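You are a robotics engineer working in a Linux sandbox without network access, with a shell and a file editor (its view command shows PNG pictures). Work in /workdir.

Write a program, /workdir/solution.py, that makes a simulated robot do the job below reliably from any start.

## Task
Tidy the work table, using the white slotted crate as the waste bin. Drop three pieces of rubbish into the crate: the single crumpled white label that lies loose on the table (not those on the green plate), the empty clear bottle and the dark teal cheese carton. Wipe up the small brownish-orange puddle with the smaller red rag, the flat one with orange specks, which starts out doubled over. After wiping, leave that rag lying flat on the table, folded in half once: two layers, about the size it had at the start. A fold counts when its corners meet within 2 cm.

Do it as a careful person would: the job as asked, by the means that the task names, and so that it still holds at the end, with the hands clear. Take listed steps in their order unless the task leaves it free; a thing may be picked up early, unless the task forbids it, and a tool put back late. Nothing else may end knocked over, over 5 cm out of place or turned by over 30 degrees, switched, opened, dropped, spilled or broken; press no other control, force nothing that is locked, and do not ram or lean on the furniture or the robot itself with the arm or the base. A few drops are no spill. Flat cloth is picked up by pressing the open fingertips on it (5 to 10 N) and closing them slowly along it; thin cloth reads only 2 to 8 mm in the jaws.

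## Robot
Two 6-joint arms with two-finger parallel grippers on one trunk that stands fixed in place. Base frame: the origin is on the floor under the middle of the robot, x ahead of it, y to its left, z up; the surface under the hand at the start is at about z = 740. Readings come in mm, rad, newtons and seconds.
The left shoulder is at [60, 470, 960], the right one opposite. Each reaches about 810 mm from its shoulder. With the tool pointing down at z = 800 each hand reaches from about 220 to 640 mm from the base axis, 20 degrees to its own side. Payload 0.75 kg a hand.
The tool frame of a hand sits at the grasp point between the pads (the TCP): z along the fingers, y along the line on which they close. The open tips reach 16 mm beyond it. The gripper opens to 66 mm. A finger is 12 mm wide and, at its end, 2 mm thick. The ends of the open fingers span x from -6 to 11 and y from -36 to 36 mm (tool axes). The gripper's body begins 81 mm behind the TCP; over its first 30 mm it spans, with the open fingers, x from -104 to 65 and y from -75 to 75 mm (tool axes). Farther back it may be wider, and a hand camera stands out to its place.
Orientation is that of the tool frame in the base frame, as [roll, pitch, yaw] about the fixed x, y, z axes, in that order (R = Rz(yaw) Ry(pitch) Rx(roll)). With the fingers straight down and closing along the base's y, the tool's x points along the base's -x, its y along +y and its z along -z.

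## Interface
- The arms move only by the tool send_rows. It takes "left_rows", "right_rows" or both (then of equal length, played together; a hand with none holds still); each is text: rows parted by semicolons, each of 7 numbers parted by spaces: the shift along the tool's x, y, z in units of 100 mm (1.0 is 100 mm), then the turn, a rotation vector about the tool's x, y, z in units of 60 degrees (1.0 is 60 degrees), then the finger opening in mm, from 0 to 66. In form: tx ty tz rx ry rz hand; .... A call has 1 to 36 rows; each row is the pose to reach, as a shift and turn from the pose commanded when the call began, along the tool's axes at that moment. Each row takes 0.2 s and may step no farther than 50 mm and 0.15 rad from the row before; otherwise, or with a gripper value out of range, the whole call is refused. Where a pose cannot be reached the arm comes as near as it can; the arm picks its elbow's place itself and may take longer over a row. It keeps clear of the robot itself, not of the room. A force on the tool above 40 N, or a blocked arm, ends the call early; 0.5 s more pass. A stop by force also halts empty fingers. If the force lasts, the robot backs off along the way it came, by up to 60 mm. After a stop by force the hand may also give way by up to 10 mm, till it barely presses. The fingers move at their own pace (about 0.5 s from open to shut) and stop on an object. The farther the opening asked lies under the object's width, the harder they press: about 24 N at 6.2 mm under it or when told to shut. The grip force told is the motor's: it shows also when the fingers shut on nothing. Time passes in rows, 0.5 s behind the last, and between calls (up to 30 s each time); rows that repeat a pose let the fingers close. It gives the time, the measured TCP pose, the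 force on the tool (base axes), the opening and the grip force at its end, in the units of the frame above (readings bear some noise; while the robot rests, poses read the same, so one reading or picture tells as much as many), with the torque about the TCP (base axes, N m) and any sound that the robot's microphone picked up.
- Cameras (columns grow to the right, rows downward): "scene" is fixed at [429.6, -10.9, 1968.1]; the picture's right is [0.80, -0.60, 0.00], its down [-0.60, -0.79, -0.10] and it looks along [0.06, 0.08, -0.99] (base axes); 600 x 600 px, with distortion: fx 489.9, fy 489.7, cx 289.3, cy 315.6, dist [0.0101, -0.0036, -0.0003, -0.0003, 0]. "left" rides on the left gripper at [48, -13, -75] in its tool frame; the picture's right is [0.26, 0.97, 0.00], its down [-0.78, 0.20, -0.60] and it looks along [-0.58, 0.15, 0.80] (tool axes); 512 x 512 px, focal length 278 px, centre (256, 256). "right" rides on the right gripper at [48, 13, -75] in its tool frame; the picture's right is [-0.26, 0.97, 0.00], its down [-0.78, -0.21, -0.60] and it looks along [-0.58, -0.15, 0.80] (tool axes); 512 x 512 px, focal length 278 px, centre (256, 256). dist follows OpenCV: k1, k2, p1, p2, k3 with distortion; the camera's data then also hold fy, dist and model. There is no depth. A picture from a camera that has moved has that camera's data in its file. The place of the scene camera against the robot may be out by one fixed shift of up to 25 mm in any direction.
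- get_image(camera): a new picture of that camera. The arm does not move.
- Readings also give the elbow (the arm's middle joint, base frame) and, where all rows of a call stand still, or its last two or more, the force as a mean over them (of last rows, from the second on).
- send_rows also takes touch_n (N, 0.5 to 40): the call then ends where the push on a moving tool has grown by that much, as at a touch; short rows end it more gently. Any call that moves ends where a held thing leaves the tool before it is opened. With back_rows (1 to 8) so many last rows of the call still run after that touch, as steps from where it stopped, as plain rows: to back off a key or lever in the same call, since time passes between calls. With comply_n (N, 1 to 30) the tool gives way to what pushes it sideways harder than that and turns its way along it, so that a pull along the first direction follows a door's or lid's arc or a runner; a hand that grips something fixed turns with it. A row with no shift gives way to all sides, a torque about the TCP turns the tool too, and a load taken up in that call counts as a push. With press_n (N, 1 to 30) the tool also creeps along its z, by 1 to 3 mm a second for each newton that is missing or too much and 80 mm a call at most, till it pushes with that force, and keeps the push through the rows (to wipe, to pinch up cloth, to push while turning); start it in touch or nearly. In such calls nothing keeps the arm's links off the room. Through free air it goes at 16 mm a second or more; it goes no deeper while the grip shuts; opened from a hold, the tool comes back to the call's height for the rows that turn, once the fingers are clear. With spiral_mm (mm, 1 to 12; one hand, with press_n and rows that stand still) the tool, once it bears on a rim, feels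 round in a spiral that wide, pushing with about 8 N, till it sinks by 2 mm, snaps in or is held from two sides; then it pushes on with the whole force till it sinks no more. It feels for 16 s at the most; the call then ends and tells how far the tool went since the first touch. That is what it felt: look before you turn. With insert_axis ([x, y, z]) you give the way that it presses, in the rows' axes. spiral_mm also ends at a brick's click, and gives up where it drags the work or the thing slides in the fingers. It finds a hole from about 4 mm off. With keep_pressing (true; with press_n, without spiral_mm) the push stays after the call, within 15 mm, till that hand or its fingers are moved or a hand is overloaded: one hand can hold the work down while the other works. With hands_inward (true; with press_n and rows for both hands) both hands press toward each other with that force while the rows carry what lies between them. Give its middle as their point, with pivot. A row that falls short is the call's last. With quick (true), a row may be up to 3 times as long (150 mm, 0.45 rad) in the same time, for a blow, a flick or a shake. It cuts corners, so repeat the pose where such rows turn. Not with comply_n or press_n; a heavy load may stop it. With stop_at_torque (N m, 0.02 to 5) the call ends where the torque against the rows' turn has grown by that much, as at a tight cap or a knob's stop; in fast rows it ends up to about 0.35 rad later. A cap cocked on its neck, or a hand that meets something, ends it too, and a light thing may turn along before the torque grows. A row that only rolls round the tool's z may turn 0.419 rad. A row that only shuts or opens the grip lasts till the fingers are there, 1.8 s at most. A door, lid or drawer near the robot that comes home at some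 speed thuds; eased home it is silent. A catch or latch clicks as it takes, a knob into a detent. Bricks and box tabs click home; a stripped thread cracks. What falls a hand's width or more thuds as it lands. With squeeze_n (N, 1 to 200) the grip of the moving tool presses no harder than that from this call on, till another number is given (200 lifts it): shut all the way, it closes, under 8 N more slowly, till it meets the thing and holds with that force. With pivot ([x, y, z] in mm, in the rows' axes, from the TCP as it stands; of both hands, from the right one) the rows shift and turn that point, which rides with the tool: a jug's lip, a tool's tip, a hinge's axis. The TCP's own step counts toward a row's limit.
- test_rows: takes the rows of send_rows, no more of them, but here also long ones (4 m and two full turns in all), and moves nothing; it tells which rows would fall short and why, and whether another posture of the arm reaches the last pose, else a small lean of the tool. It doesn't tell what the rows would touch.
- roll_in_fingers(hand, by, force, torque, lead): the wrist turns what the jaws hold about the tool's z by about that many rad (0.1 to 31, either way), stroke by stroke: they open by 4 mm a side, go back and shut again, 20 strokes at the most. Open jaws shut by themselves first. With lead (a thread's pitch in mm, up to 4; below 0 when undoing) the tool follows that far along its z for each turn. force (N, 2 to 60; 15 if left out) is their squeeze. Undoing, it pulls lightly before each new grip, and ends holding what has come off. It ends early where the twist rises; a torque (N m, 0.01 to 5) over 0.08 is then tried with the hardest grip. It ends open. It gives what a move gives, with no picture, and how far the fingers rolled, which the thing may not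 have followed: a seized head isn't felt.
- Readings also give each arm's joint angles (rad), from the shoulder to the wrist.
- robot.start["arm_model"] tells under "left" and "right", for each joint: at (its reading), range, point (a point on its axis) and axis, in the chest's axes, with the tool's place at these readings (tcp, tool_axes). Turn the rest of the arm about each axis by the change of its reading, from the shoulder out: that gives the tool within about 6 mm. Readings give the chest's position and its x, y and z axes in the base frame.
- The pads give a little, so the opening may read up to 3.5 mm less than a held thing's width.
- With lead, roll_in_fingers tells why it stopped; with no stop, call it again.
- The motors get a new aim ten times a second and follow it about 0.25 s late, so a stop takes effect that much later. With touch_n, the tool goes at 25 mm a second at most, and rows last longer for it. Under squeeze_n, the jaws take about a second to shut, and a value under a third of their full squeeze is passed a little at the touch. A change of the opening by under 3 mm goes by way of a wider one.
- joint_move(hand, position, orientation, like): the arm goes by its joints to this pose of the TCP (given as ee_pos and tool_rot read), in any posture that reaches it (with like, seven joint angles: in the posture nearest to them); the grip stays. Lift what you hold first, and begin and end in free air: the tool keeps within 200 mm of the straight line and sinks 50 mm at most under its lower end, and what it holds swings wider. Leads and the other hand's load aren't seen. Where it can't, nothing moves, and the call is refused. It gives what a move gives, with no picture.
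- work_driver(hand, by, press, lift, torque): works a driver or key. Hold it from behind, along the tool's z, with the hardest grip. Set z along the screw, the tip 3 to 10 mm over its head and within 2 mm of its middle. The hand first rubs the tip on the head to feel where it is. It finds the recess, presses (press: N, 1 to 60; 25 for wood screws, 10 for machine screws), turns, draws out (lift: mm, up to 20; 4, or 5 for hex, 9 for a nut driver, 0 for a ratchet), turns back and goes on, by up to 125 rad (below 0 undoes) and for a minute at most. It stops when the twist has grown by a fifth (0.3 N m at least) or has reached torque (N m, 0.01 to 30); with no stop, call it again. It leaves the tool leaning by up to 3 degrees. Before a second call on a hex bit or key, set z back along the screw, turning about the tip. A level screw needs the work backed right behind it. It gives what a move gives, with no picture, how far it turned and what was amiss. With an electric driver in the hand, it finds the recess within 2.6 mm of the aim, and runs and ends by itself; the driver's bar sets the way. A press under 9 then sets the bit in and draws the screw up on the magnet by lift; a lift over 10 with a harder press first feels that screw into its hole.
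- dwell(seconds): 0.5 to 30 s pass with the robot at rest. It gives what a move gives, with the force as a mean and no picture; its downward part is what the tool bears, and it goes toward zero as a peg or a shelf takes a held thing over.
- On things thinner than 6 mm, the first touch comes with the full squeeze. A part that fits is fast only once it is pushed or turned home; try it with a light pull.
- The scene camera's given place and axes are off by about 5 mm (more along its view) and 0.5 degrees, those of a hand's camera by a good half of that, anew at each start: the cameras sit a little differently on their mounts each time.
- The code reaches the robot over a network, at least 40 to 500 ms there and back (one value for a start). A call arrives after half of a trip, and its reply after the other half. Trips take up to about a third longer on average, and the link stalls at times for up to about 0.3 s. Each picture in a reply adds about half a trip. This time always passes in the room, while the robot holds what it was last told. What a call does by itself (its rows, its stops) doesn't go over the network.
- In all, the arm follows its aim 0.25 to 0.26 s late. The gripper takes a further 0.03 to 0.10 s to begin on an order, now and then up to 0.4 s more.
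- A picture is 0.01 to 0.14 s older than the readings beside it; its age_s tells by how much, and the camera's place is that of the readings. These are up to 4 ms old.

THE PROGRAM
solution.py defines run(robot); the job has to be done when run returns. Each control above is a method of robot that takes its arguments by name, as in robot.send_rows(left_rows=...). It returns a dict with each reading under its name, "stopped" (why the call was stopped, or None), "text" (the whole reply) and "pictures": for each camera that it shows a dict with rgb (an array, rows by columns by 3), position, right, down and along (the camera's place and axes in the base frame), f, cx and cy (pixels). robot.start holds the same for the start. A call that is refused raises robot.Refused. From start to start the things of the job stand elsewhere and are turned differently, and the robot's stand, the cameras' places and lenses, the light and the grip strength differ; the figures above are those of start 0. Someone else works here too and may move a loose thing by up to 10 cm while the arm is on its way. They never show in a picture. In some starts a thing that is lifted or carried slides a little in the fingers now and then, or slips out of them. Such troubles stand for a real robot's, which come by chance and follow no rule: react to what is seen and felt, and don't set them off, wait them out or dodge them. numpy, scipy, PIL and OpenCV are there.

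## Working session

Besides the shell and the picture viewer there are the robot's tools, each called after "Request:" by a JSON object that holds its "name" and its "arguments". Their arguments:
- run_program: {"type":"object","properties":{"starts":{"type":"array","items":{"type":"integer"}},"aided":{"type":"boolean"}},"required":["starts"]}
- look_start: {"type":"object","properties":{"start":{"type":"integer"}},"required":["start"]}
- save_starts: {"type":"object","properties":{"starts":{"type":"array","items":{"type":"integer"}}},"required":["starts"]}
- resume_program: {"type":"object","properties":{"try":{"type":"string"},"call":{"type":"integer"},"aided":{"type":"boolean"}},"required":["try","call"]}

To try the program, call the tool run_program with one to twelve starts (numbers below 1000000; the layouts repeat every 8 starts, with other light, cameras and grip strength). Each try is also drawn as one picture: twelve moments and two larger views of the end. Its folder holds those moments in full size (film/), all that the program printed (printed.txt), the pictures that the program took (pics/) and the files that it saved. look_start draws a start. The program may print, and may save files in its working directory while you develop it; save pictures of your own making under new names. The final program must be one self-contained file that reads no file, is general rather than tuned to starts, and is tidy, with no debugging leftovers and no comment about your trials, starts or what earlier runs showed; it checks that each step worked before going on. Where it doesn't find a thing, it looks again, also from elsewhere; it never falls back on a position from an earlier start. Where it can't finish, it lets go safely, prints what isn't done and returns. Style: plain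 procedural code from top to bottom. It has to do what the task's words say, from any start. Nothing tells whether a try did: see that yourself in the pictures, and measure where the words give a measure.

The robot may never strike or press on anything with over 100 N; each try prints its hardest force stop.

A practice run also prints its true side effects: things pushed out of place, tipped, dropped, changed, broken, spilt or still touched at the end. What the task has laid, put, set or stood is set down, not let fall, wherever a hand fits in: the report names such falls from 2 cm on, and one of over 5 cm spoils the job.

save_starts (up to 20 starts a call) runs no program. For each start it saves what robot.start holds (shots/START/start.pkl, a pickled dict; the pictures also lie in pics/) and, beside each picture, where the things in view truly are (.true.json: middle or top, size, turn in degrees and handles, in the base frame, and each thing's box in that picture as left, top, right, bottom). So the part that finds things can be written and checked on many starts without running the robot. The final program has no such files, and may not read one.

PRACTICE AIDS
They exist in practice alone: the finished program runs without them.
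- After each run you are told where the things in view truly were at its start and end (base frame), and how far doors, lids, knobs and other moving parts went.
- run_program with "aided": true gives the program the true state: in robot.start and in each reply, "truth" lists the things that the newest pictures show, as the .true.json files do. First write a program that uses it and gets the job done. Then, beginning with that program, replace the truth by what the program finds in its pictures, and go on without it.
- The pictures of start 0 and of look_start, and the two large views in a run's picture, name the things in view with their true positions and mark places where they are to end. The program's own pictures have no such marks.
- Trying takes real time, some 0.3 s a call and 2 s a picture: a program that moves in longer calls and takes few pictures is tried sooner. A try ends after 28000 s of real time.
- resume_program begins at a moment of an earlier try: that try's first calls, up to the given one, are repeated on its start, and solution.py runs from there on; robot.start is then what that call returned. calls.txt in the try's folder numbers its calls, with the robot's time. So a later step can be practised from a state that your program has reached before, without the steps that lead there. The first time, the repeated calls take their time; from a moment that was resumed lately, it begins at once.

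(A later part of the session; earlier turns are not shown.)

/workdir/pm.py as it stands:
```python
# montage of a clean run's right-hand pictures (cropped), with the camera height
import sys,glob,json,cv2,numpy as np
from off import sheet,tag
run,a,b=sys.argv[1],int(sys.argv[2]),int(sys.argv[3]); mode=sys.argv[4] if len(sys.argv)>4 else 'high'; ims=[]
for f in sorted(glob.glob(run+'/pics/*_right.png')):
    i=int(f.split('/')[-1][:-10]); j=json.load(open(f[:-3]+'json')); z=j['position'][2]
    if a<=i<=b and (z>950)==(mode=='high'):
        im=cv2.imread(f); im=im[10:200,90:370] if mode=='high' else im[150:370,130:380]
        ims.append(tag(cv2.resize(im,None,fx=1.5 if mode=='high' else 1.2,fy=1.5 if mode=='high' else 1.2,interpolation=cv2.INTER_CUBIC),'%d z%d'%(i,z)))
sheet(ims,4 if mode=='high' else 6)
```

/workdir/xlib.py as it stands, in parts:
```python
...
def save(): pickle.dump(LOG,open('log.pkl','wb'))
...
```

Request:
{"name": "run_program", "arguments": {"starts": [315,316,317,318,319,320,321,322,323,324]}}

```text
start 315: the program ran to its end; ended at 331 s after 170 calls; force stops 0; side effects: none; picture: runs/066_start315/film.png
truly, at the start (base frame, mm): crumpled label middle [360.0, 200.0, 742.0], its own corners [[342.0, 220.0, 740.0], [338.0, 183.0, 742.0], [378.0, 180.0, 742.0], [382.0, 216.0, 740.0]], 100% lying open; slotted crate middle [751.0, 328.0, 812.0], turned -99.0 degrees; empty bottle middle [443.0, 228.0, 817.0], turned -32.0 degrees; cheese carton middle [320.0, 100.0, 757.0], turned -90.0 degrees; small rag middle [380.0, -20.0, 742.0], its own corners [[278.0, -24.0, 740.0], [300.0, -20.0, 743.0], [465.0, -64.0, 744.0], [446.0, -92.0, 740.0]], 69% lying open; white work table top [587.0, -84.0, 740.0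], turned -90.0 degrees; bottle cap middle [443.0, 228.0, 888.0], turned -32.0 degrees; glue cap middle [461.0, -271.0, 753.0], turned -57.0 degrees; paper label middle [526.0, -175.0, 750.0], its own corners [[505.0, -192.0, 756.0], [510.0, -153.0, 756.0], [548.0, -157.0, 746.0], [543.0, -197.0, 745.0]], 100% lying open; paper label middle [542.0, -142.0, 751.0], its own corners [[557.0, -165.0, 745.0], [565.0, -126.0, 748.0], [528.0, -120.0, 762.0], [518.0, -157.0, 753.0]], 100% lying open; paper label middle [540.0, -152.0, 751.0], its own corners [[516.0, -141.0, 761.0], [552.0, -126.0, 752.0], [566.0, -163.0, 746.0], [528.0, -177.0, 749.0]], 100% lying open; paper label middle [537.0, -206.0, 748.0], its own corners [[516.0, -188.0, 753.0], [520.0, -228.0, 753.0], [559.0, -224.0, 746.0], [554.0, -184.0, 743.0]], 100% lying open; paper label middle [545.0, -219.0, 748.0], its own corners [[521.0, -204.0, 751.0], [531.0, -243.0, 753.0], [569.0, -233.0, 746.0], [559.0, -194.0, 745.0]], 100% lying open; paper label middle [554.0, -193.0, 745.0], its own corners [[566.0, -219.0, 744.0], [529.0, -205.0, 750.0], [543.0, -168.0, 746.0], [580.0, -182.0, 743.0]], 100% lying open; paper label middle [565.0, -163.0, 745.0], its own corners [[575.0, -189.0, 744.0], [591.0, -152.0, 744.0], [554.0, -137.0, 749.0], [539.0, -174.0, 748.0]], 100% lying open; paper label middle [581.0, -115.0, 750.0], its own corners [[608.0, -107.0, 750.0], [573.0, -89.0, 759.0], [554.0, -123.0, 751.0], [589.0, -141.0, 743.0]], 100% lying open
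truly, at the end (base frame, mm): crumpled label middle [751.0, 384.0, 750.0], its own corners [[773.0, 373.0, 746.0], [769.0, 398.0, 745.0], [732.0, 397.0, 748.0], [739.0, 373.0, 750.0]], 75% lying open; slotted crate middle [751.0, 328.0, 812.0], turned -99.0 degrees; empty bottle middle [640.0, 293.0, 822.0], turned -45.0 degrees; cheese carton middle [805.0, 236.0, 762.0], turned -19.0 degrees; small rag middle [333.0, -222.0, 743.0], its own corners [[234.0, -215.0, 740.0], [247.0, -215.0, 742.0], [401.0, -288.0, 744.0], [396.0, -292.0, 740.0]], 61% lying open; white work table top [587.0, -84.0, 740.0], turned -90.0 degrees; large rag middle [320.0, -520.0, 751.0], its own corners [[279.0, -423.0, 740.0], [336.0, -616.0, 740.0], [389.0, -596.0, 740.0], [337.0, -421.0, 740.0]], 43% lying open; paper strip middle [551.0, -431.0, 740.0], its own corners [[562.0, -424.0, 741.0], [522.0, -434.0, 740.0], [524.0, -441.0, 740.0], [578.0, -431.0, 741.0]], 100% lying open; glue cap middle [461.0, -271.0, 753.0], turned -57.0 degrees; bottle cap middle [640.0, 293.0, 893.0], turned -45.0 degrees

start 316: the program ran to its end; ended at 299 s after 184 calls; force stops 0; side effects: none; picture: runs/066_start316/film.png
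truly, at the start (base frame, mm): crumpled label middle [360.0, 350.0, 742.0], its own corners [[342.0, 370.0, 740.0], [338.0, 334.0, 742.0], [378.0, 330.0, 742.0], [382.0, 366.0, 740.0]], 100% lying open; slotted crate middle [716.0, 372.0, 812.0], turned -90.0 degrees; empty bottle middle [411.0, 251.0, 817.0], turned 167.0 degrees; cheese carton middle [320.0, 250.0, 757.0], turned -90.0 degrees; small rag middle [380.0, 130.0, 742.0], its own corners [[278.0, 126.0, 740.0], [300.0, 130.0, 743.0], [465.0, 86.0, 744.0], [446.0, 58.0, 740.0]], 69% lying open; white work table top [588.0, 67.0, 740.0], turned -90.0 degrees; large rag middle [320.0, -370.0, 751.0], its own corners [[279.0, -273.0, 740.0], [336.0, -466.0, 740.0], [389.0, -445.0, 740.0], [337.0, -270.0, 740.0]], 43% lying open; bottle cap middle [411.0, 251.0, 888.0], turned 167.0 degrees; paper strip middle [551.0, -281.0, 740.0], its own corners [[562.0, -274.0, 741.0], [522.0, -284.0, 740.0], [524.0, -290.0, 740.0], [578.0, -281.0, 741.0]], 100% lying open; label sheet middle [701.0, -394.0, 741.0], its own corners [[560.0, -267.0, 740.0], [530.0, -475.0, 740.0], [840.0, -520.0, 746.0], [870.0, -313.0, 751.0]], 100% lying open; paper strip middle [706.0, -343.0, 741.0], its own corners [[593.0, -338.0, 741.0], [593.0, -341.0, 741.0], [815.0, -360.0, 744.0], [767.0, -340.0, 741.0]], 100% lying open
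truly, at the end (base frame, mm): crumpled label middle [692.0, 319.0, 750.0], its own corners [[714.0, 313.0, 755.0], [694.0, 342.0, 748.0], [675.0, 317.0, 762.0], [696.0, 300.0, 745.0]], 69% lying open; slotted crate middle [716.0, 371.0, 812.0], turned -90.0 degrees; empty bottle middle [580.0, 444.0, 822.0], turned -163.0 degrees; cheese carton middle [730.0, 444.0, 762.0], turned -14.0 degrees; small rag middle [320.0, -76.0, 743.0], its own corners [[224.0, -86.0, 741.0], [234.0, -79.0, 742.0], [392.0, -136.0, 744.0], [395.0, -134.0, 740.0]], 59% lying open; white work table top [588.0, 67.0, 740.0], turned -90.0 degrees; bottle cap middle [580.0, 444.0, 893.0], turned -163.0 degrees; large rag middle [320.0, -370.0, 751.0], its own corners [[279.0, -273.0, 740.0], [336.0, -466.0, 740.0], [389.0, -445.0, 740.0], [337.0, -270.0, 740.0]], 43% lying open

start 317: the program ran to its end; ended at 290 s after 168 calls; force stops 2, the hardest at 40 N; side effects: none; picture: runs/066_start317/film.png
truly, at the start (base frame, mm): crumpled label middle [360.0, 200.0, 742.0], its own corners [[342.0, 220.0, 740.0], [338.0, 183.0, 742.0], [378.0, 180.0, 742.0], [382.0, 216.0, 740.0]], 100% lying open; slotted crate middle [708.0, 359.0, 812.0], turned -61.0 degrees; empty bottle middle [521.0, 8.0, 817.0], turned 78.0 degrees; cheese carton middle [320.0, 100.0, 757.0], turned -90.0 degrees; small rag middle [380.0, -20.0, 742.0], its own corners [[278.0, -24.0, 740.0], [300.0, -20.0, 743.0], [465.0, -64.0, 744.0], [446.0, -92.0, 740.0]], 69% lying open; white work table top [587.0, -84.0, 740.0], turned -90.0 degrees; bottle cap middle [521.0, 8.0, 888.0], turned 78.0 degrees; glue cap middle [461.0, -271.0, 753.0], turned -57.0 degrees; paper label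 middle [526.0, -175.0, 750.0], its own corners [[505.0, -192.0, 756.0], [510.0, -153.0, 756.0], [548.0, -157.0, 746.0], [543.0, -197.0, 745.0]], 100% lying open; paper label middle [542.0, -142.0, 751.0], its own corners [[557.0, -165.0, 745.0], [565.0, -126.0, 748.0], [528.0, -120.0, 762.0], [518.0, -157.0, 753.0]], 100% lying open; paper label middle [540.0, -152.0, 751.0], its own corners [[516.0, -141.0, 761.0], [552.0, -126.0, 752.0], [566.0, -163.0, 746.0], [528.0, -177.0, 749.0]], 100% lying open; paper label middle [537.0, -206.0, 748.0], its own corners [[516.0, -188.0, 753.0], [520.0, -228.0, 753.0], [559.0, -224.0, 746.0], [554.0, -184.0, 743.0]], 100% lying open; paper label middle [545.0, -219.0, 748.0], its own corners [[521.0, -204.0, 751.0], [531.0, -243.0, 753.0], [569.0, -233.0, 746.0], [559.0, -194.0, 745.0]], 100% lying open; paper label middle [554.0, -193.0, 745.0], its own corners [[566.0, -219.0, 744.0], [529.0, -205.0, 750.0], [543.0, -168.0, 746.0], [580.0, -182.0, 743.0]], 100% lying open; paper label middle [581.0, -115.0, 750.0], its own corners [[608.0, -107.0, 750.0], [573.0, -89.0, 759.0], [554.0, -123.0, 751.0], [589.0, -141.0, 743.0]], 100% lying open; paper label middle [567.0, -169.0, 746.0], its own corners [[545.0, -187.0, 746.0], [585.0, -191.0, 744.0], [589.0, -151.0, 745.0], [549.0, -148.0, 749.0]], 100% lying open
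truly, at the end (base frame, mm): crumpled label middle [670.0, 295.0, 749.0], its own corners [[683.0, 275.0, 751.0], [691.0, 304.0, 745.0], [656.0, 313.0, 756.0], [648.0, 283.0, 752.0]], 86% lying open; slotted crate middle [708.0, 359.0, 812.0], turned -61.0 degrees; empty bottle middle [748.0, 433.0, 822.0], turned 120.0 degrees; cheese carton middle [573.0, 338.0, 762.0], turned -11.0 degrees; small rag middle [330.0, -219.0, 743.0], its own corners [[232.0, -212.0, 740.0], [243.0, -208.0, 742.0], [393.0, -289.0, 744.0], [395.0, -288.0, 740.0]], 61% lying open; white work table top [587.0, -84.0, 740.0], turned -90.0 degrees; large rag middle [320.0, -520.0, 751.0], its own corners [[279.0, -423.0, 740.0], [336.0, -616.0, 740.0], [389.0, -596.0, 740.0], [337.0, -421.0, 740.0]], 43% lying open; paper strip middle [551.0, -431.0, 740.0], its own corners [[562.0, -424.0, 741.0], [522.0, -434.0, 740.0], [524.0, -441.0, 740.0], [578.0, -431.0, 741.0]], 100% lying open; glue cap middle [461.0, -271.0, 753.0], turned -57.0 degrees

start 318: the program ran to its end; ended at 304 s after 161 calls; force stops 0; side effects: none; picture: runs/066_start318/film.png
truly, at the start (base frame, mm): crumpled label middle [360.0, 250.0, 742.0], its own corners [[342.0, 270.0, 740.0], [338.0, 233.0, 742.0], [378.0, 230.0, 742.0], [382.0, 266.0, 740.0]], 100% lying open; slotted crate middle [762.0, 375.0, 812.0], turned 119.0 degrees; empty bottle middle [436.0, 212.0, 817.0], turned 24.0 degrees; cheese carton middle [320.0, 150.0, 757.0], turned -90.0 degrees; small rag middle [380.0, 30.0, 742.0], its own corners [[278.0, 26.0, 740.0], [300.0, 30.0, 743.0], [465.0, -14.0, 744.0], [446.0, -42.0, 740.0]], 69% lying open; white work table top [587.0, -34.0, 740.0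], turned -90.0 degrees; bottle cap middle [436.0, 212.0, 888.0], turned 24.0 degrees; glue cap middle [461.0, -221.0, 753.0], turned -57.0 degrees; paper label middle [526.0, -125.0, 750.0], its own corners [[505.0, -142.0, 756.0], [510.0, -103.0, 756.0], [548.0, -107.0, 746.0], [543.0, -147.0, 745.0]], 100% lying open; paper label middle [540.0, -102.0, 751.0], its own corners [[516.0, -91.0, 761.0], [552.0, -76.0, 752.0], [566.0, -113.0, 746.0], [528.0, -127.0, 749.0]], 100% lying open; paper label middle [542.0, -92.0, 751.0], its own corners [[557.0, -115.0, 745.0], [565.0, -76.0, 748.0], [528.0, -70.0, 762.0], [518.0, -107.0, 753.0]], 100% lying open; paper label middle [537.0, -156.0, 748.0], its own corners [[516.0, -138.0, 753.0], [520.0, -178.0, 753.0], [559.0, -174.0, 746.0], [554.0, -134.0, 743.0]], 100% lying open; paper label middle [545.0, -169.0, 748.0], its own corners [[521.0, -154.0, 751.0], [531.0, -193.0, 753.0], [569.0, -183.0, 746.0], [559.0, -144.0, 745.0]], 100% lying open; paper label middle [554.0, -143.0, 745.0], its own corners [[566.0, -169.0, 744.0], [529.0, -155.0, 750.0], [543.0, -118.0, 746.0], [580.0, -132.0, 743.0]], 100% lying open; paper label middle [567.0, -119.0, 746.0], its own corners [[545.0, -137.0, 746.0], [585.0, -141.0, 744.0], [589.0, -101.0, 745.0], [549.0, -98.0, 749.0]], 100% lying open; paper label middle [581.0, -65.0, 750.0], its own corners [[608.0, -57.0, 750.0], [573.0, -39.0, 759.0], [554.0, -73.0, 751.0], [589.0, -91.0, 743.0]], 100% lying open
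truly, at the end (base frame, mm): crumpled label middle [752.0, 301.0, 752.0], its own corners [[770.0, 311.0, 764.0], [740.0, 313.0, 745.0], [739.0, 294.0, 766.0], [759.0, 282.0, 745.0]], 58% lying open; slotted crate middle [762.0, 375.0, 812.0], turned 119.0 degrees; empty bottle middle [629.0, 349.0, 822.0], turned 47.0 degrees; cheese carton middle [817.0, 449.0, 762.0], turned -5.0 degrees; small rag middle [331.0, -174.0, 743.0], its own corners [[233.0, -170.0, 740.0], [246.0, -167.0, 742.0], [400.0, -239.0, 744.0], [397.0, -242.0, 740.0]], 62% lying open; white work table top [587.0, -34.0, 740.0], turned -90.0 degrees; large rag middle [320.0, -470.0, 751.0], its own corners [[279.0, -373.0, 740.0], [336.0, -566.0, 740.0], [389.0, -546.0, 740.0], [337.0, -371.0, 740.0]], 43% lying open; bottle cap middle [629.0, 349.0, 893.0], turned 47.0 degrees; paper strip middle [551.0, -381.0, 740.0], its own corners [[562.0, -374.0, 741.0], [522.0, -384.0, 740.0], [524.0, -391.0, 740.0], [578.0, -381.0, 741.0]], 100% lying open; glue cap middle [461.0, -221.0, 753.0], turned -57.0 degrees

start 319: the program ran to its end; ended at 685 s after 314 calls; force stops 0; side effects: none; picture: runs/066_start319/film.png
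truly, at the start (base frame, mm): crumpled label middle [360.0, 200.0, 742.0], its own corners [[342.0, 220.0, 740.0], [338.0, 183.0, 742.0], [378.0, 180.0, 742.0], [382.0, 216.0, 740.0]], 100% lying open; slotted crate middle [760.0, 337.0, 812.0], turned -150.0 degrees; empty bottle middle [445.0, 132.0, 817.0], turned 116.0 degrees; cheese carton middle [320.0, 100.0, 757.0], turned -90.0 degrees; small rag middle [380.0, -20.0, 742.0], its own corners [[278.0, -24.0, 740.0], [300.0, -20.0, 743.0], [465.0, -64.0, 744.0], [446.0, -92.0, 740.0]], 69% lying open; white work table top [587.0, -84.0, 740.0], turned -90.0 degrees; bottle cap middle [445.0, 132.0, 888.0], turned 116.0 degrees; paper label middle [526.0, -175.0, 750.0], its own corners [[505.0, -192.0, 756.0], [510.0, -153.0, 756.0], [548.0, -157.0, 746.0], [543.0, -197.0, 745.0]], 100% lying open; glue cap middle [461.0, -271.0, 753.0], turned -57.0 degrees; paper label middle [542.0, -142.0, 751.0], its own corners [[557.0, -165.0, 745.0], [565.0, -126.0, 748.0], [528.0, -120.0, 762.0], [518.0, -157.0, 753.0]], 100% lying open; paper label middle [540.0, -152.0, 751.0], its own corners [[516.0, -141.0, 761.0], [552.0, -126.0, 752.0], [566.0, -163.0, 746.0], [528.0, -177.0, 749.0]], 100% lying open; paper label middle [537.0, -206.0, 748.0], its own corners [[516.0, -188.0, 753.0], [520.0, -228.0, 753.0], [559.0, -224.0, 746.0], [554.0, -184.0, 743.0]], 100% lying open; paper label middle [581.0, -115.0, 750.0], its own corners [[608.0, -107.0, 750.0], [573.0, -89.0, 759.0], [554.0, -123.0, 751.0], [589.0, -141.0, 743.0]], 100% lying open; paper label middle [565.0, -163.0, 745.0], its own corners [[575.0, -189.0, 744.0], [591.0, -152.0, 744.0], [554.0, -137.0, 749.0], [539.0, -174.0, 748.0]], 100% lying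 open; paper label middle [545.0, -219.0, 748.0], its own corners [[521.0, -204.0, 751.0], [531.0, -243.0, 753.0], [569.0, -233.0, 746.0], [559.0, -194.0, 745.0]], 100% lying open; paper label middle [554.0, -193.0, 745.0], its own corners [[566.0, -219.0, 744.0], [529.0, -205.0, 750.0], [543.0, -168.0, 746.0], [580.0, -182.0, 743.0]], 100% lying open
truly, at the end (base frame, mm): crumpled label middle [680.0, 410.0, 751.0], its own corners [[695.0, 390.0, 748.0], [701.0, 414.0, 745.0], [669.0, 430.0, 755.0], [658.0, 403.0, 745.0]], 75% lying open; slotted crate middle [759.0, 333.0, 812.0], turned -150.0 degrees; empty bottle middle [679.0, 492.0, 769.0], turned 110.0 degrees; cheese carton middle [805.0, 261.0, 762.0], turned -14.0 degrees; small rag middle [330.0, -225.0, 743.0], its own corners [[232.0, -226.0, 740.0], [243.0, -222.0, 742.0], [400.0, -289.0, 744.0], [402.0, -287.0, 740.0]], 60% lying open; white work table top [587.0, -84.0, 740.0], turned -90.0 degrees; large rag middle [320.0, -520.0, 751.0], its own corners [[279.0, -423.0, 740.0], [336.0, -616.0, 740.0], [389.0, -596.0, 740.0], [337.0, -421.0, 740.0]], 43% lying open; paper strip middle [551.0, -431.0, 740.0], its own corners [[562.0, -424.0, 741.0], [522.0, -434.0, 740.0], [524.0, -441.0, 740.0], [578.0, -431.0, 741.0]], 100% lying open; bottle cap middle [612.0, 467.0, 769.0], turned 110.0 degrees; glue cap middle [461.0, -271.0, 753.0], turned -57.0 degrees

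start 320: the program ran to its end; ended at 303 s after 178 calls; force stops 2, the hardest at 40 N; side effects: none; picture: runs/066_start320/film.png
truly, at the start (base frame, mm): crumpled label middle [360.0, 200.0, 742.0], its own corners [[342.0, 220.0, 740.0], [338.0, 183.0, 742.0], [378.0, 180.0, 742.0], [382.0, 216.0, 740.0]], 100% lying open; slotted crate middle [785.0, 331.0, 812.0], turned -6.0 degrees; empty bottle middle [432.0, 248.0, 817.0], turned -44.0 degrees; cheese carton middle [320.0, 100.0, 757.0], turned -90.0 degrees; small rag middle [380.0, -20.0, 742.0], its own corners [[278.0, -24.0, 740.0], [300.0, -20.0, 743.0], [465.0, -64.0, 744.0], [446.0, -92.0, 740.0]], 69% lying open; white work table top [587.0, -84.0, 740.0], turned -90.0 degrees; bottle cap middle [432.0, 248.0, 888.0], turned -44.0 degrees; paper label middle [526.0, -175.0, 750.0], its own corners [[505.0, -192.0, 756.0], [510.0, -153.0, 756.0], [548.0, -157.0, 746.0], [543.0, -197.0, 745.0]], 100% lying open; paper label middle [542.0, -142.0, 751.0], its own corners [[557.0, -165.0, 745.0], [565.0, -126.0, 748.0], [528.0, -120.0, 762.0], [518.0, -157.0, 753.0]], 100% lying open; paper label middle [540.0, -152.0, 751.0], its own corners [[516.0, -141.0, 761.0], [552.0, -126.0, 752.0], [566.0, -163.0, 746.0], [528.0, -177.0, 749.0]], 100% lying open; glue cap middle [461.0, -271.0, 753.0], turned -57.0 degrees; paper label middle [537.0, -206.0, 748.0], its own corners [[516.0, -188.0, 753.0], [520.0, -228.0, 753.0], [559.0, -224.0, 746.0], [554.0, -184.0, 743.0]], 100% lying open; paper label middle [581.0, -115.0, 750.0], its own corners [[608.0, -107.0, 750.0], [573.0, -89.0, 759.0], [554.0, -123.0, 751.0], [589.0, -141.0, 743.0]], 100% lying open; paper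 label middle [554.0, -193.0, 745.0], its own corners [[566.0, -219.0, 744.0], [529.0, -205.0, 750.0], [543.0, -168.0, 746.0], [580.0, -182.0, 743.0]], 100% lying open; paper label middle [545.0, -219.0, 748.0], its own corners [[521.0, -204.0, 751.0], [531.0, -243.0, 753.0], [569.0, -233.0, 746.0], [559.0, -194.0, 745.0]], 100% lying open; bottle cap middle [690.0, -64.0, 888.0], turned -94.0 degrees
truly, at the end (base frame, mm): crumpled label middle [779.0, 423.0, 750.0], its own corners [[765.0, 409.0, 745.0], [787.0, 407.0, 751.0], [798.0, 424.0, 751.0], [771.0, 444.0, 755.0]], 62% lying open; slotted crate middle [787.0, 330.0, 812.0], turned -6.0 degrees; empty bottle middle [733.0, 303.0, 769.0], turned 78.0 degrees; cheese carton middle [765.0, 230.0, 774.0], turned -27.0 degrees; small rag middle [331.0, -221.0, 743.0], its own corners [[234.0, -213.0, 740.0], [245.0, -210.0, 742.0], [396.0, -290.0, 744.0], [396.0, -290.0, 740.0]], 61% lying open; white work table top [587.0, -84.0, 740.0], turned -90.0 degrees; large rag middle [320.0, -520.0, 751.0], its own corners [[279.0, -423.0, 740.0], [336.0, -616.0, 740.0], [389.0, -596.0, 740.0], [337.0, -421.0, 740.0]], 43% lying open; paper strip middle [551.0, -431.0, 740.0], its own corners [[562.0, -424.0, 741.0], [522.0, -434.0, 740.0], [524.0, -441.0, 740.0], [578.0, -431.0, 741.0]], 100% lying open; glue cap middle [461.0, -271.0, 753.0], turned -57.0 degrees

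start 321: the program ran to its end; ended at 328 s after 172 calls; force stops 0; side effects: none; picture: runs/066_start321/film.png
truly, at the start (base frame, mm): crumpled label middle [360.0, 250.0, 742.0], its own corners [[342.0, 270.0, 740.0], [338.0, 233.0, 742.0], [378.0, 230.0, 742.0], [382.0, 266.0, 740.0]], 100% lying open; slotted crate middle [785.0, 295.0, 812.0], turned -91.0 degrees; empty bottle middle [426.0, 203.0, 817.0], turned -29.0 degrees; cheese carton middle [320.0, 150.0, 757.0], turned -90.0 degrees; small rag middle [380.0, 30.0, 742.0], its own corners [[278.0, 26.0, 740.0], [300.0, 30.0, 743.0], [465.0, -14.0, 744.0], [446.0, -42.0, 740.0]], 69% lying open; white work table top [587.0, -34.0, 740.0], turned -90.0 degrees; bottle cap middle [426.0, 203.0, 888.0], turned -29.0 degrees; paper label middle [526.0, -125.0, 750.0], its own corners [[505.0, -142.0, 756.0], [510.0, -103.0, 756.0], [548.0, -107.0, 746.0], [543.0, -147.0, 745.0]], 100% lying open; glue cap middle [461.0, -221.0, 753.0], turned -57.0 degrees; paper label middle [542.0, -92.0, 751.0], its own corners [[557.0, -115.0, 745.0], [565.0, -76.0, 748.0], [528.0, -70.0, 762.0], [518.0, -107.0, 753.0]], 100% lying open; paper label middle [540.0, -102.0, 751.0], its own corners [[516.0, -91.0, 761.0], [552.0, -76.0, 752.0], [566.0, -113.0, 746.0], [528.0, -127.0, 749.0]], 100% lying open; paper label middle [537.0, -156.0, 748.0], its own corners [[516.0, -138.0, 753.0], [520.0, -178.0, 753.0], [559.0, -174.0, 746.0], [554.0, -134.0, 743.0]], 100% lying open; paper label middle [581.0, -65.0, 750.0], its own corners [[608.0, -57.0, 750.0], [573.0, -39.0, 759.0], [554.0, -73.0, 751.0], [589.0, -91.0, 743.0]], 100% lying open; paper label middle [565.0, -113.0, 745.0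], its own corners [[575.0, -139.0, 744.0], [591.0, -102.0, 744.0], [554.0, -87.0, 749.0], [539.0, -124.0, 748.0]], 100% lying open; paper label middle [545.0, -169.0, 748.0], its own corners [[521.0, -154.0, 751.0], [531.0, -193.0, 753.0], [569.0, -183.0, 746.0], [559.0, -144.0, 745.0]], 100% lying open; paper label middle [554.0, -143.0, 745.0], its own corners [[566.0, -169.0, 744.0], [529.0, -155.0, 750.0], [543.0, -118.0, 746.0], [580.0, -132.0, 743.0]], 100% lying open
truly, at the end (base frame, mm): crumpled label middle [738.0, 199.0, 751.0], its own corners [[757.0, 192.0, 757.0], [738.0, 216.0, 750.0], [725.0, 195.0, 764.0], [734.0, 184.0, 757.0]], 51% lying open; slotted crate middle [785.0, 295.0, 812.0], turned -91.0 degrees; empty bottle middle [654.0, 373.0, 769.0], turned 51.0 degrees; cheese carton middle [843.0, 352.0, 762.0], turned -9.0 degrees; small rag middle [330.0, -169.0, 743.0], its own corners [[232.0, -168.0, 740.0], [244.0, -163.0, 743.0], [396.0, -234.0, 744.0], [400.0, -233.0, 740.0]], 61% lying open; white work table top [587.0, -34.0, 740.0], turned -90.0 degrees; large rag middle [320.0, -470.0, 751.0], its own corners [[279.0, -373.0, 740.0], [336.0, -566.0, 740.0], [389.0, -546.0, 740.0], [337.0, -371.0, 740.0]], 43% lying open; paper strip middle [551.0, -381.0, 740.0], its own corners [[562.0, -374.0, 741.0], [522.0, -384.0, 740.0], [524.0, -391.0, 740.0], [578.0, -381.0, 741.0]], 100% lying open; bottle cap middle [599.0, 418.0, 768.0], turned 51.0 degrees; glue cap middle [461.0, -221.0, 753.0], turned -57.0 degrees

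start 322: the program ran to its end; ended at 330 s after 169 calls; force stops 0; side effects: none; picture: runs/066_start322/film.png
truly, at the start (base frame, mm): crumpled label middle [360.0, 250.0, 742.0], its own corners [[342.0, 270.0, 740.0], [338.0, 234.0, 742.0], [378.0, 230.0, 742.0], [382.0, 266.0, 740.0]], 100% lying open; slotted crate middle [751.0, 270.0, 812.0], turned 91.0 degrees; empty bottle middle [428.0, 197.0, 817.0], turned -171.0 degrees; cheese carton middle [320.0, 150.0, 757.0], turned -90.0 degrees; small rag middle [380.0, 30.0, 742.0], its own corners [[278.0, 26.0, 740.0], [300.0, 30.0, 743.0], [465.0, -14.0, 744.0], [446.0, -42.0, 740.0]], 69% lying open; white work table top [588.0, -33.0, 740.0], turned -90.0 degrees; bottle cap middle [428.0, 197.0, 888.0], turned -171.0 degrees; glue cap middle [461.0, -221.0, 753.0], turned -56.0 degrees; paper label middle [526.0, -125.0, 750.0], its own corners [[505.0, -142.0, 756.0], [510.0, -102.0, 756.0], [548.0, -107.0, 746.0], [543.0, -147.0, 745.0]], 100% lying open; paper label middle [542.0, -91.0, 751.0], its own corners [[557.0, -115.0, 745.0], [565.0, -76.0, 748.0], [528.0, -69.0, 762.0], [518.0, -107.0, 753.0]], 100% lying open; paper label middle [540.0, -101.0, 751.0], its own corners [[516.0, -91.0, 761.0], [552.0, -76.0, 752.0], [566.0, -112.0, 746.0], [528.0, -127.0, 749.0]], 100% lying open; paper label middle [537.0, -156.0, 748.0], its own corners [[516.0, -138.0, 753.0], [520.0, -178.0, 753.0], [559.0, -173.0, 746.0], [554.0, -134.0, 743.0]], 100% lying open; paper label middle [545.0, -168.0, 748.0], its own corners [[521.0, -154.0, 751.0], [531.0, -192.0, 753.0], [569.0, -183.0, 746.0], [559.0, -144.0, 745.0]], 100% lying open; paper label middle [554.0, -143.0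, 745.0], its own corners [[566.0, -169.0, 744.0], [529.0, -155.0, 750.0], [543.0, -117.0, 746.0], [580.0, -132.0, 743.0]], 100% lying open; paper label middle [565.0, -113.0, 745.0], its own corners [[575.0, -139.0, 744.0], [591.0, -102.0, 744.0], [554.0, -87.0, 749.0], [539.0, -124.0, 748.0]], 100% lying open; paper label middle [567.0, -119.0, 746.0], its own corners [[545.0, -137.0, 746.0], [585.0, -141.0, 744.0], [589.0, -101.0, 745.0], [549.0, -98.0, 749.0]], 100% lying open
truly, at the end (base frame, mm): crumpled label middle [708.0, 233.0, 752.0], its own corners [[703.0, 234.0, 766.0], [728.0, 232.0, 752.0], [698.0, 249.0, 758.0], [692.0, 220.0, 755.0]], 58% lying open; slotted crate middle [751.0, 270.0, 812.0], turned 91.0 degrees; empty bottle middle [606.0, 341.0, 822.0], turned 180.0 degrees; cheese carton middle [808.0, 340.0, 762.0], turned -11.0 degrees; small rag middle [325.0, -169.0, 743.0], its own corners [[228.0, -163.0, 741.0], [239.0, -157.0, 743.0], [389.0, -237.0, 744.0], [390.0, -239.0, 740.0]], 61% lying open; white work table top [588.0, -33.0, 740.0], turned -90.0 degrees; large rag middle [320.0, -470.0, 751.0], its own corners [[279.0, -373.0, 740.0], [336.0, -566.0, 740.0], [389.0, -545.0, 740.0], [337.0, -370.0, 740.0]], 43% lying open; bottle cap middle [606.0, 341.0, 893.0], turned 180.0 degrees; paper strip middle [551.0, -381.0, 740.0], its own corners [[562.0, -374.0, 741.0], [522.0, -384.0, 740.0], [524.0, -390.0, 740.0], [578.0, -381.0, 741.0]], 100% lying open; glue cap middle [461.0, -221.0, 753.0], turned -56.0 degrees

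start 323: the program ran to its end; ended at 320 s after 161 calls; force stops 0; side effects: none; picture: runs/066_start323/film.png
truly, at the start (base frame, mm): crumpled label middle [360.0, 200.0, 742.0], its own corners [[342.0, 220.0, 740.0], [338.0, 183.0, 742.0], [378.0, 180.0, 742.0], [382.0, 216.0, 740.0]], 100% lying open; slotted crate middle [751.0, 328.0, 812.0], turned -99.0 degrees; empty bottle middle [443.0, 228.0, 817.0], turned -32.0 degrees; cheese carton middle [320.0, 100.0, 757.0], turned -90.0 degrees; small rag middle [380.0, -20.0, 742.0], its own corners [[278.0, -24.0, 740.0], [300.0, -20.0, 743.0], [465.0, -64.0, 744.0], [446.0, -92.0, 740.0]], 69% lying open; white work table top [587.0, -84.0, 740.0], turned -90.0 degrees; bottle cap middle [443.0, 228.0, 888.0], turned -32.0 degrees; paper label middle [542.0, -142.0, 751.0], its own corners [[557.0, -165.0, 745.0], [565.0, -126.0, 748.0], [528.0, -120.0, 762.0], [518.0, -157.0, 753.0]], 100% lying open; paper label middle [526.0, -175.0, 750.0], its own corners [[505.0, -192.0, 756.0], [510.0, -153.0, 756.0], [548.0, -157.0, 746.0], [543.0, -197.0, 745.0]], 100% lying open; paper label middle [540.0, -152.0, 751.0], its own corners [[516.0, -141.0, 761.0], [552.0, -126.0, 752.0], [566.0, -163.0, 746.0], [528.0, -177.0, 749.0]], 100% lying open; glue cap middle [461.0, -271.0, 753.0], turned -57.0 degrees; paper label middle [537.0, -206.0, 748.0], its own corners [[516.0, -188.0, 753.0], [520.0, -228.0, 753.0], [559.0, -224.0, 746.0], [554.0, -184.0, 743.0]], 100% lying open; paper label middle [581.0, -115.0, 750.0], its own corners [[608.0, -107.0, 750.0], [573.0, -89.0, 759.0], [554.0, -123.0, 751.0], [589.0, -141.0, 743.0]], 100% lying open; bottle cap middle [690.0,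 -64.0, 888.0], turned -94.0 degrees; paper label middle [565.0, -163.0, 745.0], its own corners [[575.0, -189.0, 744.0], [591.0, -152.0, 744.0], [554.0, -137.0, 749.0], [539.0, -174.0, 748.0]], 100% lying open; paper label middle [585.0, -125.0, 749.0], its own corners [[605.0, -106.0, 751.0], [604.0, -145.0, 744.0], [564.0, -144.0, 746.0], [566.0, -105.0, 754.0]], 100% lying open
truly, at the end (base frame, mm): crumpled label middle [731.0, 347.0, 751.0], its own corners [[747.0, 331.0, 750.0], [750.0, 357.0, 745.0], [717.0, 362.0, 751.0], [718.0, 335.0, 761.0]], 57% lying open; slotted crate middle [751.0, 328.0, 812.0], turned -99.0 degrees; empty bottle middle [639.0, 273.0, 822.0], turned -18.0 degrees; cheese carton middle [804.0, 219.0, 762.0], turned -14.0 degrees; small rag middle [333.0, -218.0, 743.0], its own corners [[235.0, -213.0, 740.0], [248.0, -208.0, 742.0], [400.0, -284.0, 744.0], [399.0, -287.0, 740.0]], 62% lying open; white work table top [587.0, -84.0, 740.0], turned -90.0 degrees; large rag middle [320.0, -520.0, 751.0], its own corners [[279.0, -423.0, 740.0], [336.0, -616.0, 740.0], [389.0, -596.0, 740.0], [337.0, -421.0, 740.0]], 43% lying open; paper strip middle [551.0, -431.0, 740.0], its own corners [[562.0, -424.0, 741.0], [522.0, -434.0, 740.0], [524.0, -441.0, 740.0], [578.0, -431.0, 741.0]], 100% lying open; glue cap middle [461.0, -271.0, 753.0], turned -57.0 degrees; bottle cap middle [639.0, 273.0, 893.0], turned -18.0 degrees

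start 324: the program ran to its end; ended at 347 s after 213 calls; force stops 0; side effects: wiping rag is still touched; picture: runs/066_start324/film.png
truly, at the start (base frame, mm): crumpled label middle [360.0, 350.0, 742.0], its own corners [[342.0, 370.0, 740.0], [338.0, 334.0, 742.0], [378.0, 330.0, 742.0], [382.0, 366.0, 740.0]], 100% lying open; slotted crate middle [716.0, 372.0, 812.0], turned -90.0 degrees; empty bottle middle [411.0, 251.0, 817.0], turned 167.0 degrees; cheese carton middle [320.0, 250.0, 757.0], turned -90.0 degrees; small rag middle [380.0, 130.0, 742.0], its own corners [[278.0, 126.0, 740.0], [300.0, 130.0, 743.0], [465.0, 86.0, 744.0], [446.0, 58.0, 740.0]], 69% lying open; white work table top [588.0, 67.0, 740.0], turned -90.0 degrees; large rag middle [320.0, -370.0, 751.0], its own corners [[279.0, -273.0, 740.0], [336.0, -466.0, 740.0], [389.0, -445.0, 740.0], [337.0, -270.0, 740.0]], 43% lying open; bottle cap middle [411.0, 251.0, 888.0], turned 167.0 degrees; paper strip middle [551.0, -281.0, 740.0], its own corners [[562.0, -274.0, 741.0], [522.0, -284.0, 740.0], [524.0, -290.0, 740.0], [578.0, -281.0, 741.0]], 100% lying open; label sheet middle [701.0, -394.0, 741.0], its own corners [[560.0, -267.0, 740.0], [530.0, -475.0, 740.0], [840.0, -520.0, 746.0], [870.0, -313.0, 751.0]], 100% lying open; paper strip middle [706.0, -343.0, 741.0], its own corners [[593.0, -338.0, 741.0], [593.0, -341.0, 741.0], [815.0, -360.0, 744.0], [767.0, -340.0, 741.0]], 100% lying open
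truly, at the end (base frame, mm): crumpled label middle [697.0, 318.0, 750.0], its own corners [[717.0, 317.0, 752.0], [702.0, 334.0, 747.0], [675.0, 319.0, 758.0], [699.0, 298.0, 746.0]], 59% lying open; slotted crate middle [716.0, 371.0, 812.0], turned -90.0 degrees; empty bottle middle [597.0, 430.0, 822.0], turned -165.0 degrees; cheese carton middle [744.0, 444.0, 762.0], turned -12.0 degrees; small rag middle [233.0, -38.0, 753.0], its own corners [[168.0, 15.0, 742.0], [174.0, -4.0, 804.0], [228.0, -70.0, 741.0], [261.0, -96.0, 741.0]], 44% lying open; white work table top [588.0, 67.0, 740.0], turned -90.0 degrees; large rag middle [320.0, -370.0, 751.0], its own corners [[279.0, -273.0, 740.0], [336.0, -466.0, 740.0], [389.0, -445.0, 740.0], [337.0, -270.0, 740.0]], 43% lying open; bottle cap middle [597.0, 430.0, 893.0], turned -165.0 degrees
Not done: folding the rag: the corners of the rag still look 2 and 53 mm apart
```

```bash
cd /workdir && cmp solution.py final_v4.py && echo same; python pm.py runs/066_start324 150 600 high; python - <<'E'
for s in ('066_start324',):
    L=[l.split() for l in open(f'runs/{s}/calls.txt')]
    t=[0]+[float(l[1]) for l in L]
    print(s,' '.join(('[%s]'%l[0] if l[3]=='get_image' else '%.1f'%(t[i+1]-t[i])) for i,l in enumerate(L) if 105<i<300))
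E
ls runs/066_start324/pics/*_right.png | xargs -n1 basename | cut -c1-3 | tr '\n' ' '
```

```text
same
066_start324 5.2 [108] 1.0 [110] 1.3 [112] 1.2 [114] 6.0 [116] 4.6 [118] 1.1 [120] 2.0 [122] 1.6 1.6 1.5 1.0 1.4 [128] 1.1 1.4 1.0 1.4 1.0 1.4 1.0 1.4 2.2 2.3 [139] 5.4 0.8 1.6 2.0 1.8 [145] 1.7 [147] 3.3 1.6 1.4 1.0 1.4 [153] 1.2 1.4 2.2 2.2 [158] 2.8 1.6 1.2 1.0 0.9 1.8 0.8 1.2 2.0 3.1 [169] 4.6 1.7 1.3 1.0 1.4 [175] 1.2 1.4 2.2 2.2 [180] 1.7 1.0 0.8 1.4 [185] 1.1 1.4 2.2 2.2 [190] 3.9 1.6 2.0 0.8 1.2 2.0 2.2 [198] 1.5 [200] 3.4 [202] 3.3 [204] 3.4 [206] 3.4 [208] 3.3 1.4 0.8 4.5 0.8
000 130 132 134 136 141 143 145 152 164 171 173 180 185 197 204 209 215 220 229 231 233 235 238 240 
```

View /workdir/runs/066_start324/film.png

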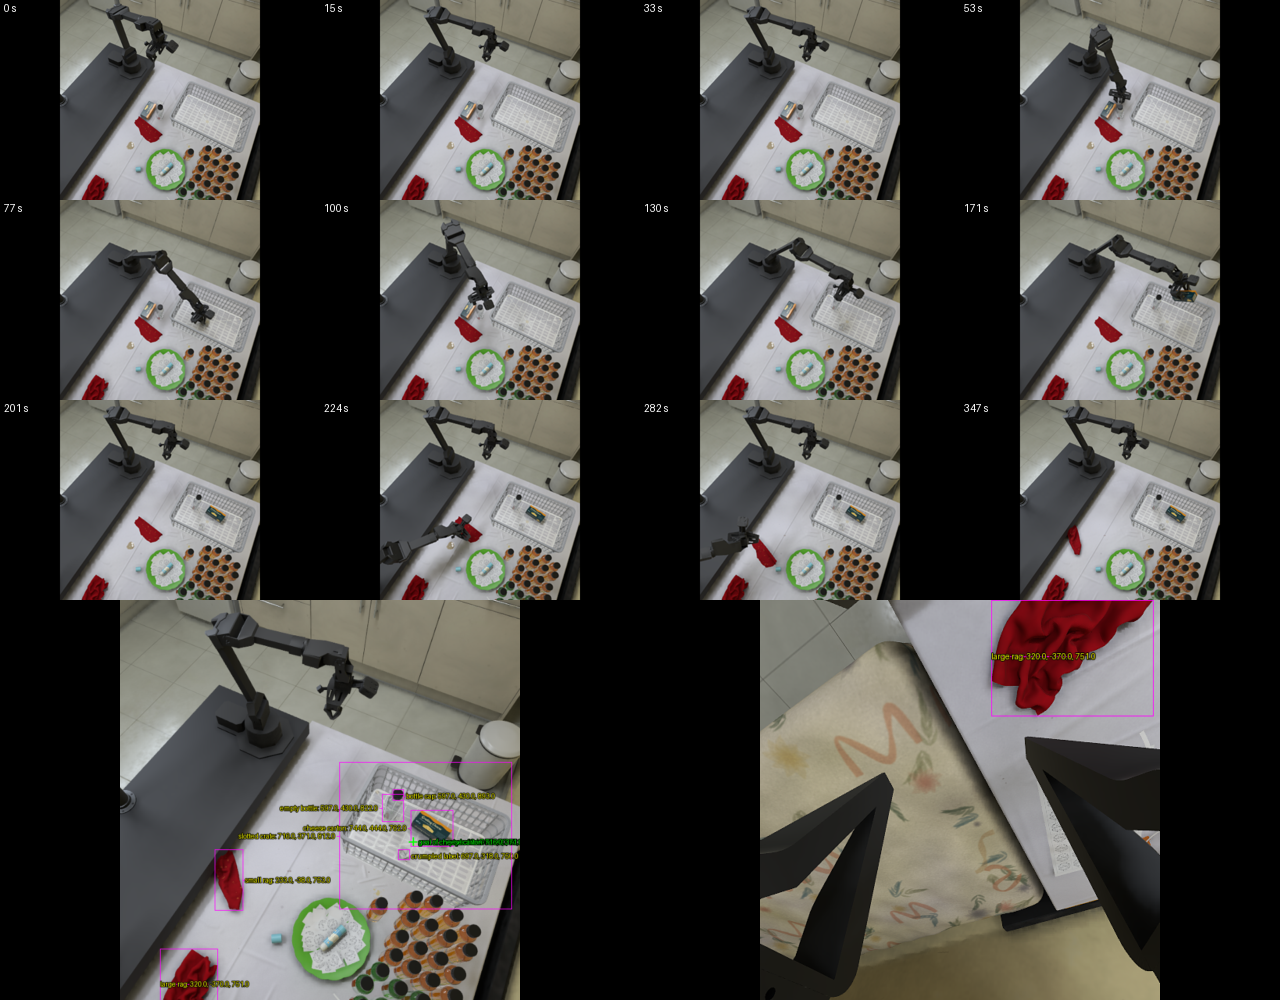

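```bash
cd /workdir; cmp solution.py final_v4.py && echo same; ls runs | grep '^066'; ls runs/066_start315 runs/066_start315/film; for d in runs/066_start3*; do echo "== $d"; tail -n 3 $d/printed.txt; done
```

```text
same
066_start315
066_start316
066_start317
066_start318
066_start319
066_start320
066_start321
066_start322
066_start323
066_start324
runs/066_start315:
calls.txt
film
film.png
pics
printed.txt
solution.py

runs/066_start315/film:
00_0s.png
01_22s.png
02_37s.png
03_50s.png
04_74s.png
05_102s.png
06_130s.png
07_165s.png
08_200s.png
09_234s.png
10_276s.png
11_331s.png
== runs/066_start315
== runs/066_start316
== runs/066_start317
== runs/066_start318
== runs/066_start319
== runs/066_start320
== runs/066_start321
== runs/066_start322
== runs/066_start323
== runs/066_start324
Not done: folding the rag: the corners of the rag still look 2 and 53 mm apart
```

```bash
cd /workdir; python - <<'E'
from PIL import Image, ImageDraw
import glob
ims=[]
for s in range(315,325):
    f=sorted(glob.glob(f'runs/066_start{s}/film/*.png'))[-1]
    im=Image.open(f).convert('RGB'); print(s,f,im.size)
    ims.append((s,im))
print(Image.open('runs/066_start315/film.png').size)
W=640
for k,grp in enumerate((ims[:4],ims[4:8],ims[8:])):
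    h=int(W*grp[0][1].size[1]/grp[0][1].size[0])
    M=Image.new('RGB',(2*W,h*((len(grp)+1)//2)))
    for i,(s,im) in enumerate(grp):
        t=im.resize((W,h)); ImageDraw.Draw(t).text((5,5),str(s),fill=(255,255,0))
        M.paste(t,((i%2)*W,(i//2)*h))
    M.save(f'v/end{k}.png')
E
ls runs/066_start315/pics | tail -n 8
```

```text
315 runs/066_start315/film/11_331s.png (640, 400)
316 runs/066_start316/film/11_299s.png (640, 400)
317 runs/066_start317/film/11_290s.png (640, 400)
318 runs/066_start318/film/11_304s.png (640, 400)
319 runs/066_start319/film/11_685s.png (640, 400)
320 runs/066_start320/film/11_303s.png (640, 400)
321 runs/066_start321/film/11_328s.png (640, 400)
322 runs/066_start322/film/11_330s.png (640, 400)
323 runs/066_start323/film/11_320s.png (640, 400)
324 runs/066_start324/film/11_347s.png (640, 400)
(1280, 1000)
176_right.json
176_right.png
181_right.json
181_right.png
187_right.json
187_right.png
201_right.json
201_right.png
```

View /workdir/runs/066_start315/film.png

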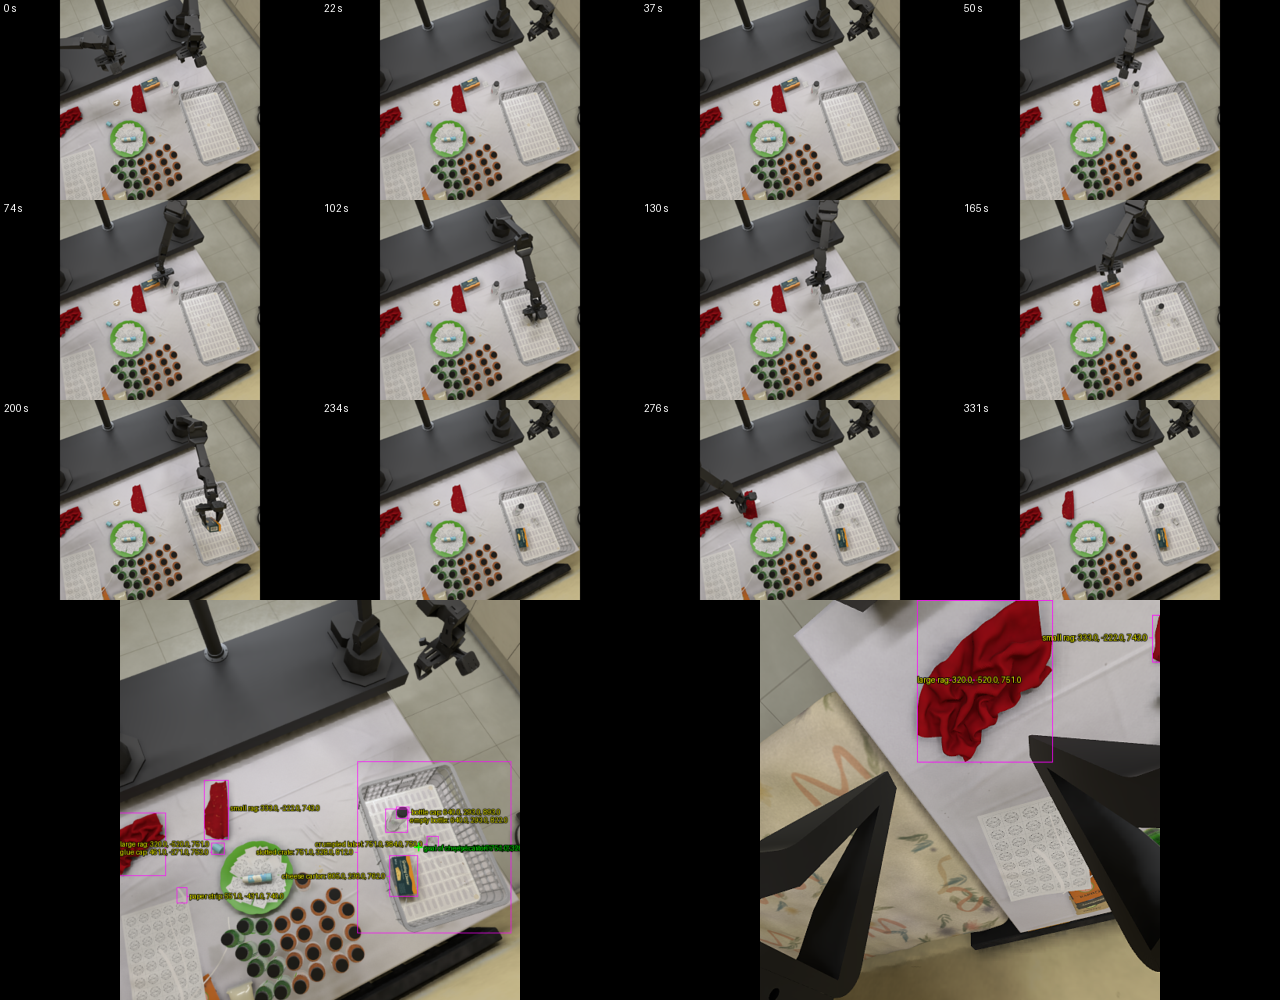

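```bash
cd /workdir; python - <<'E'
from PIL import Image, ImageDraw
import glob
for k,grp in enumerate((range(315,320),range(320,325))):
    M=Image.new('RGB',(5*400,800))
    for i,s in enumerate(grp):
        fs=sorted(glob.glob(f'runs/066_start{s}/film/*.png'))
        for j,f in enumerate((fs[1],fs[-1])):
            t=Image.open(f).convert('RGB').crop((120,0,520,400))
            ImageDraw.Draw(t).text((5,5),f'{s} {"start" if j==0 else "end"}',fill=(255,255,0))
            M.paste(t,(i*400,j*400))
    M.save(f'v/end{k}.png')
E
```

```text
(no output)
```

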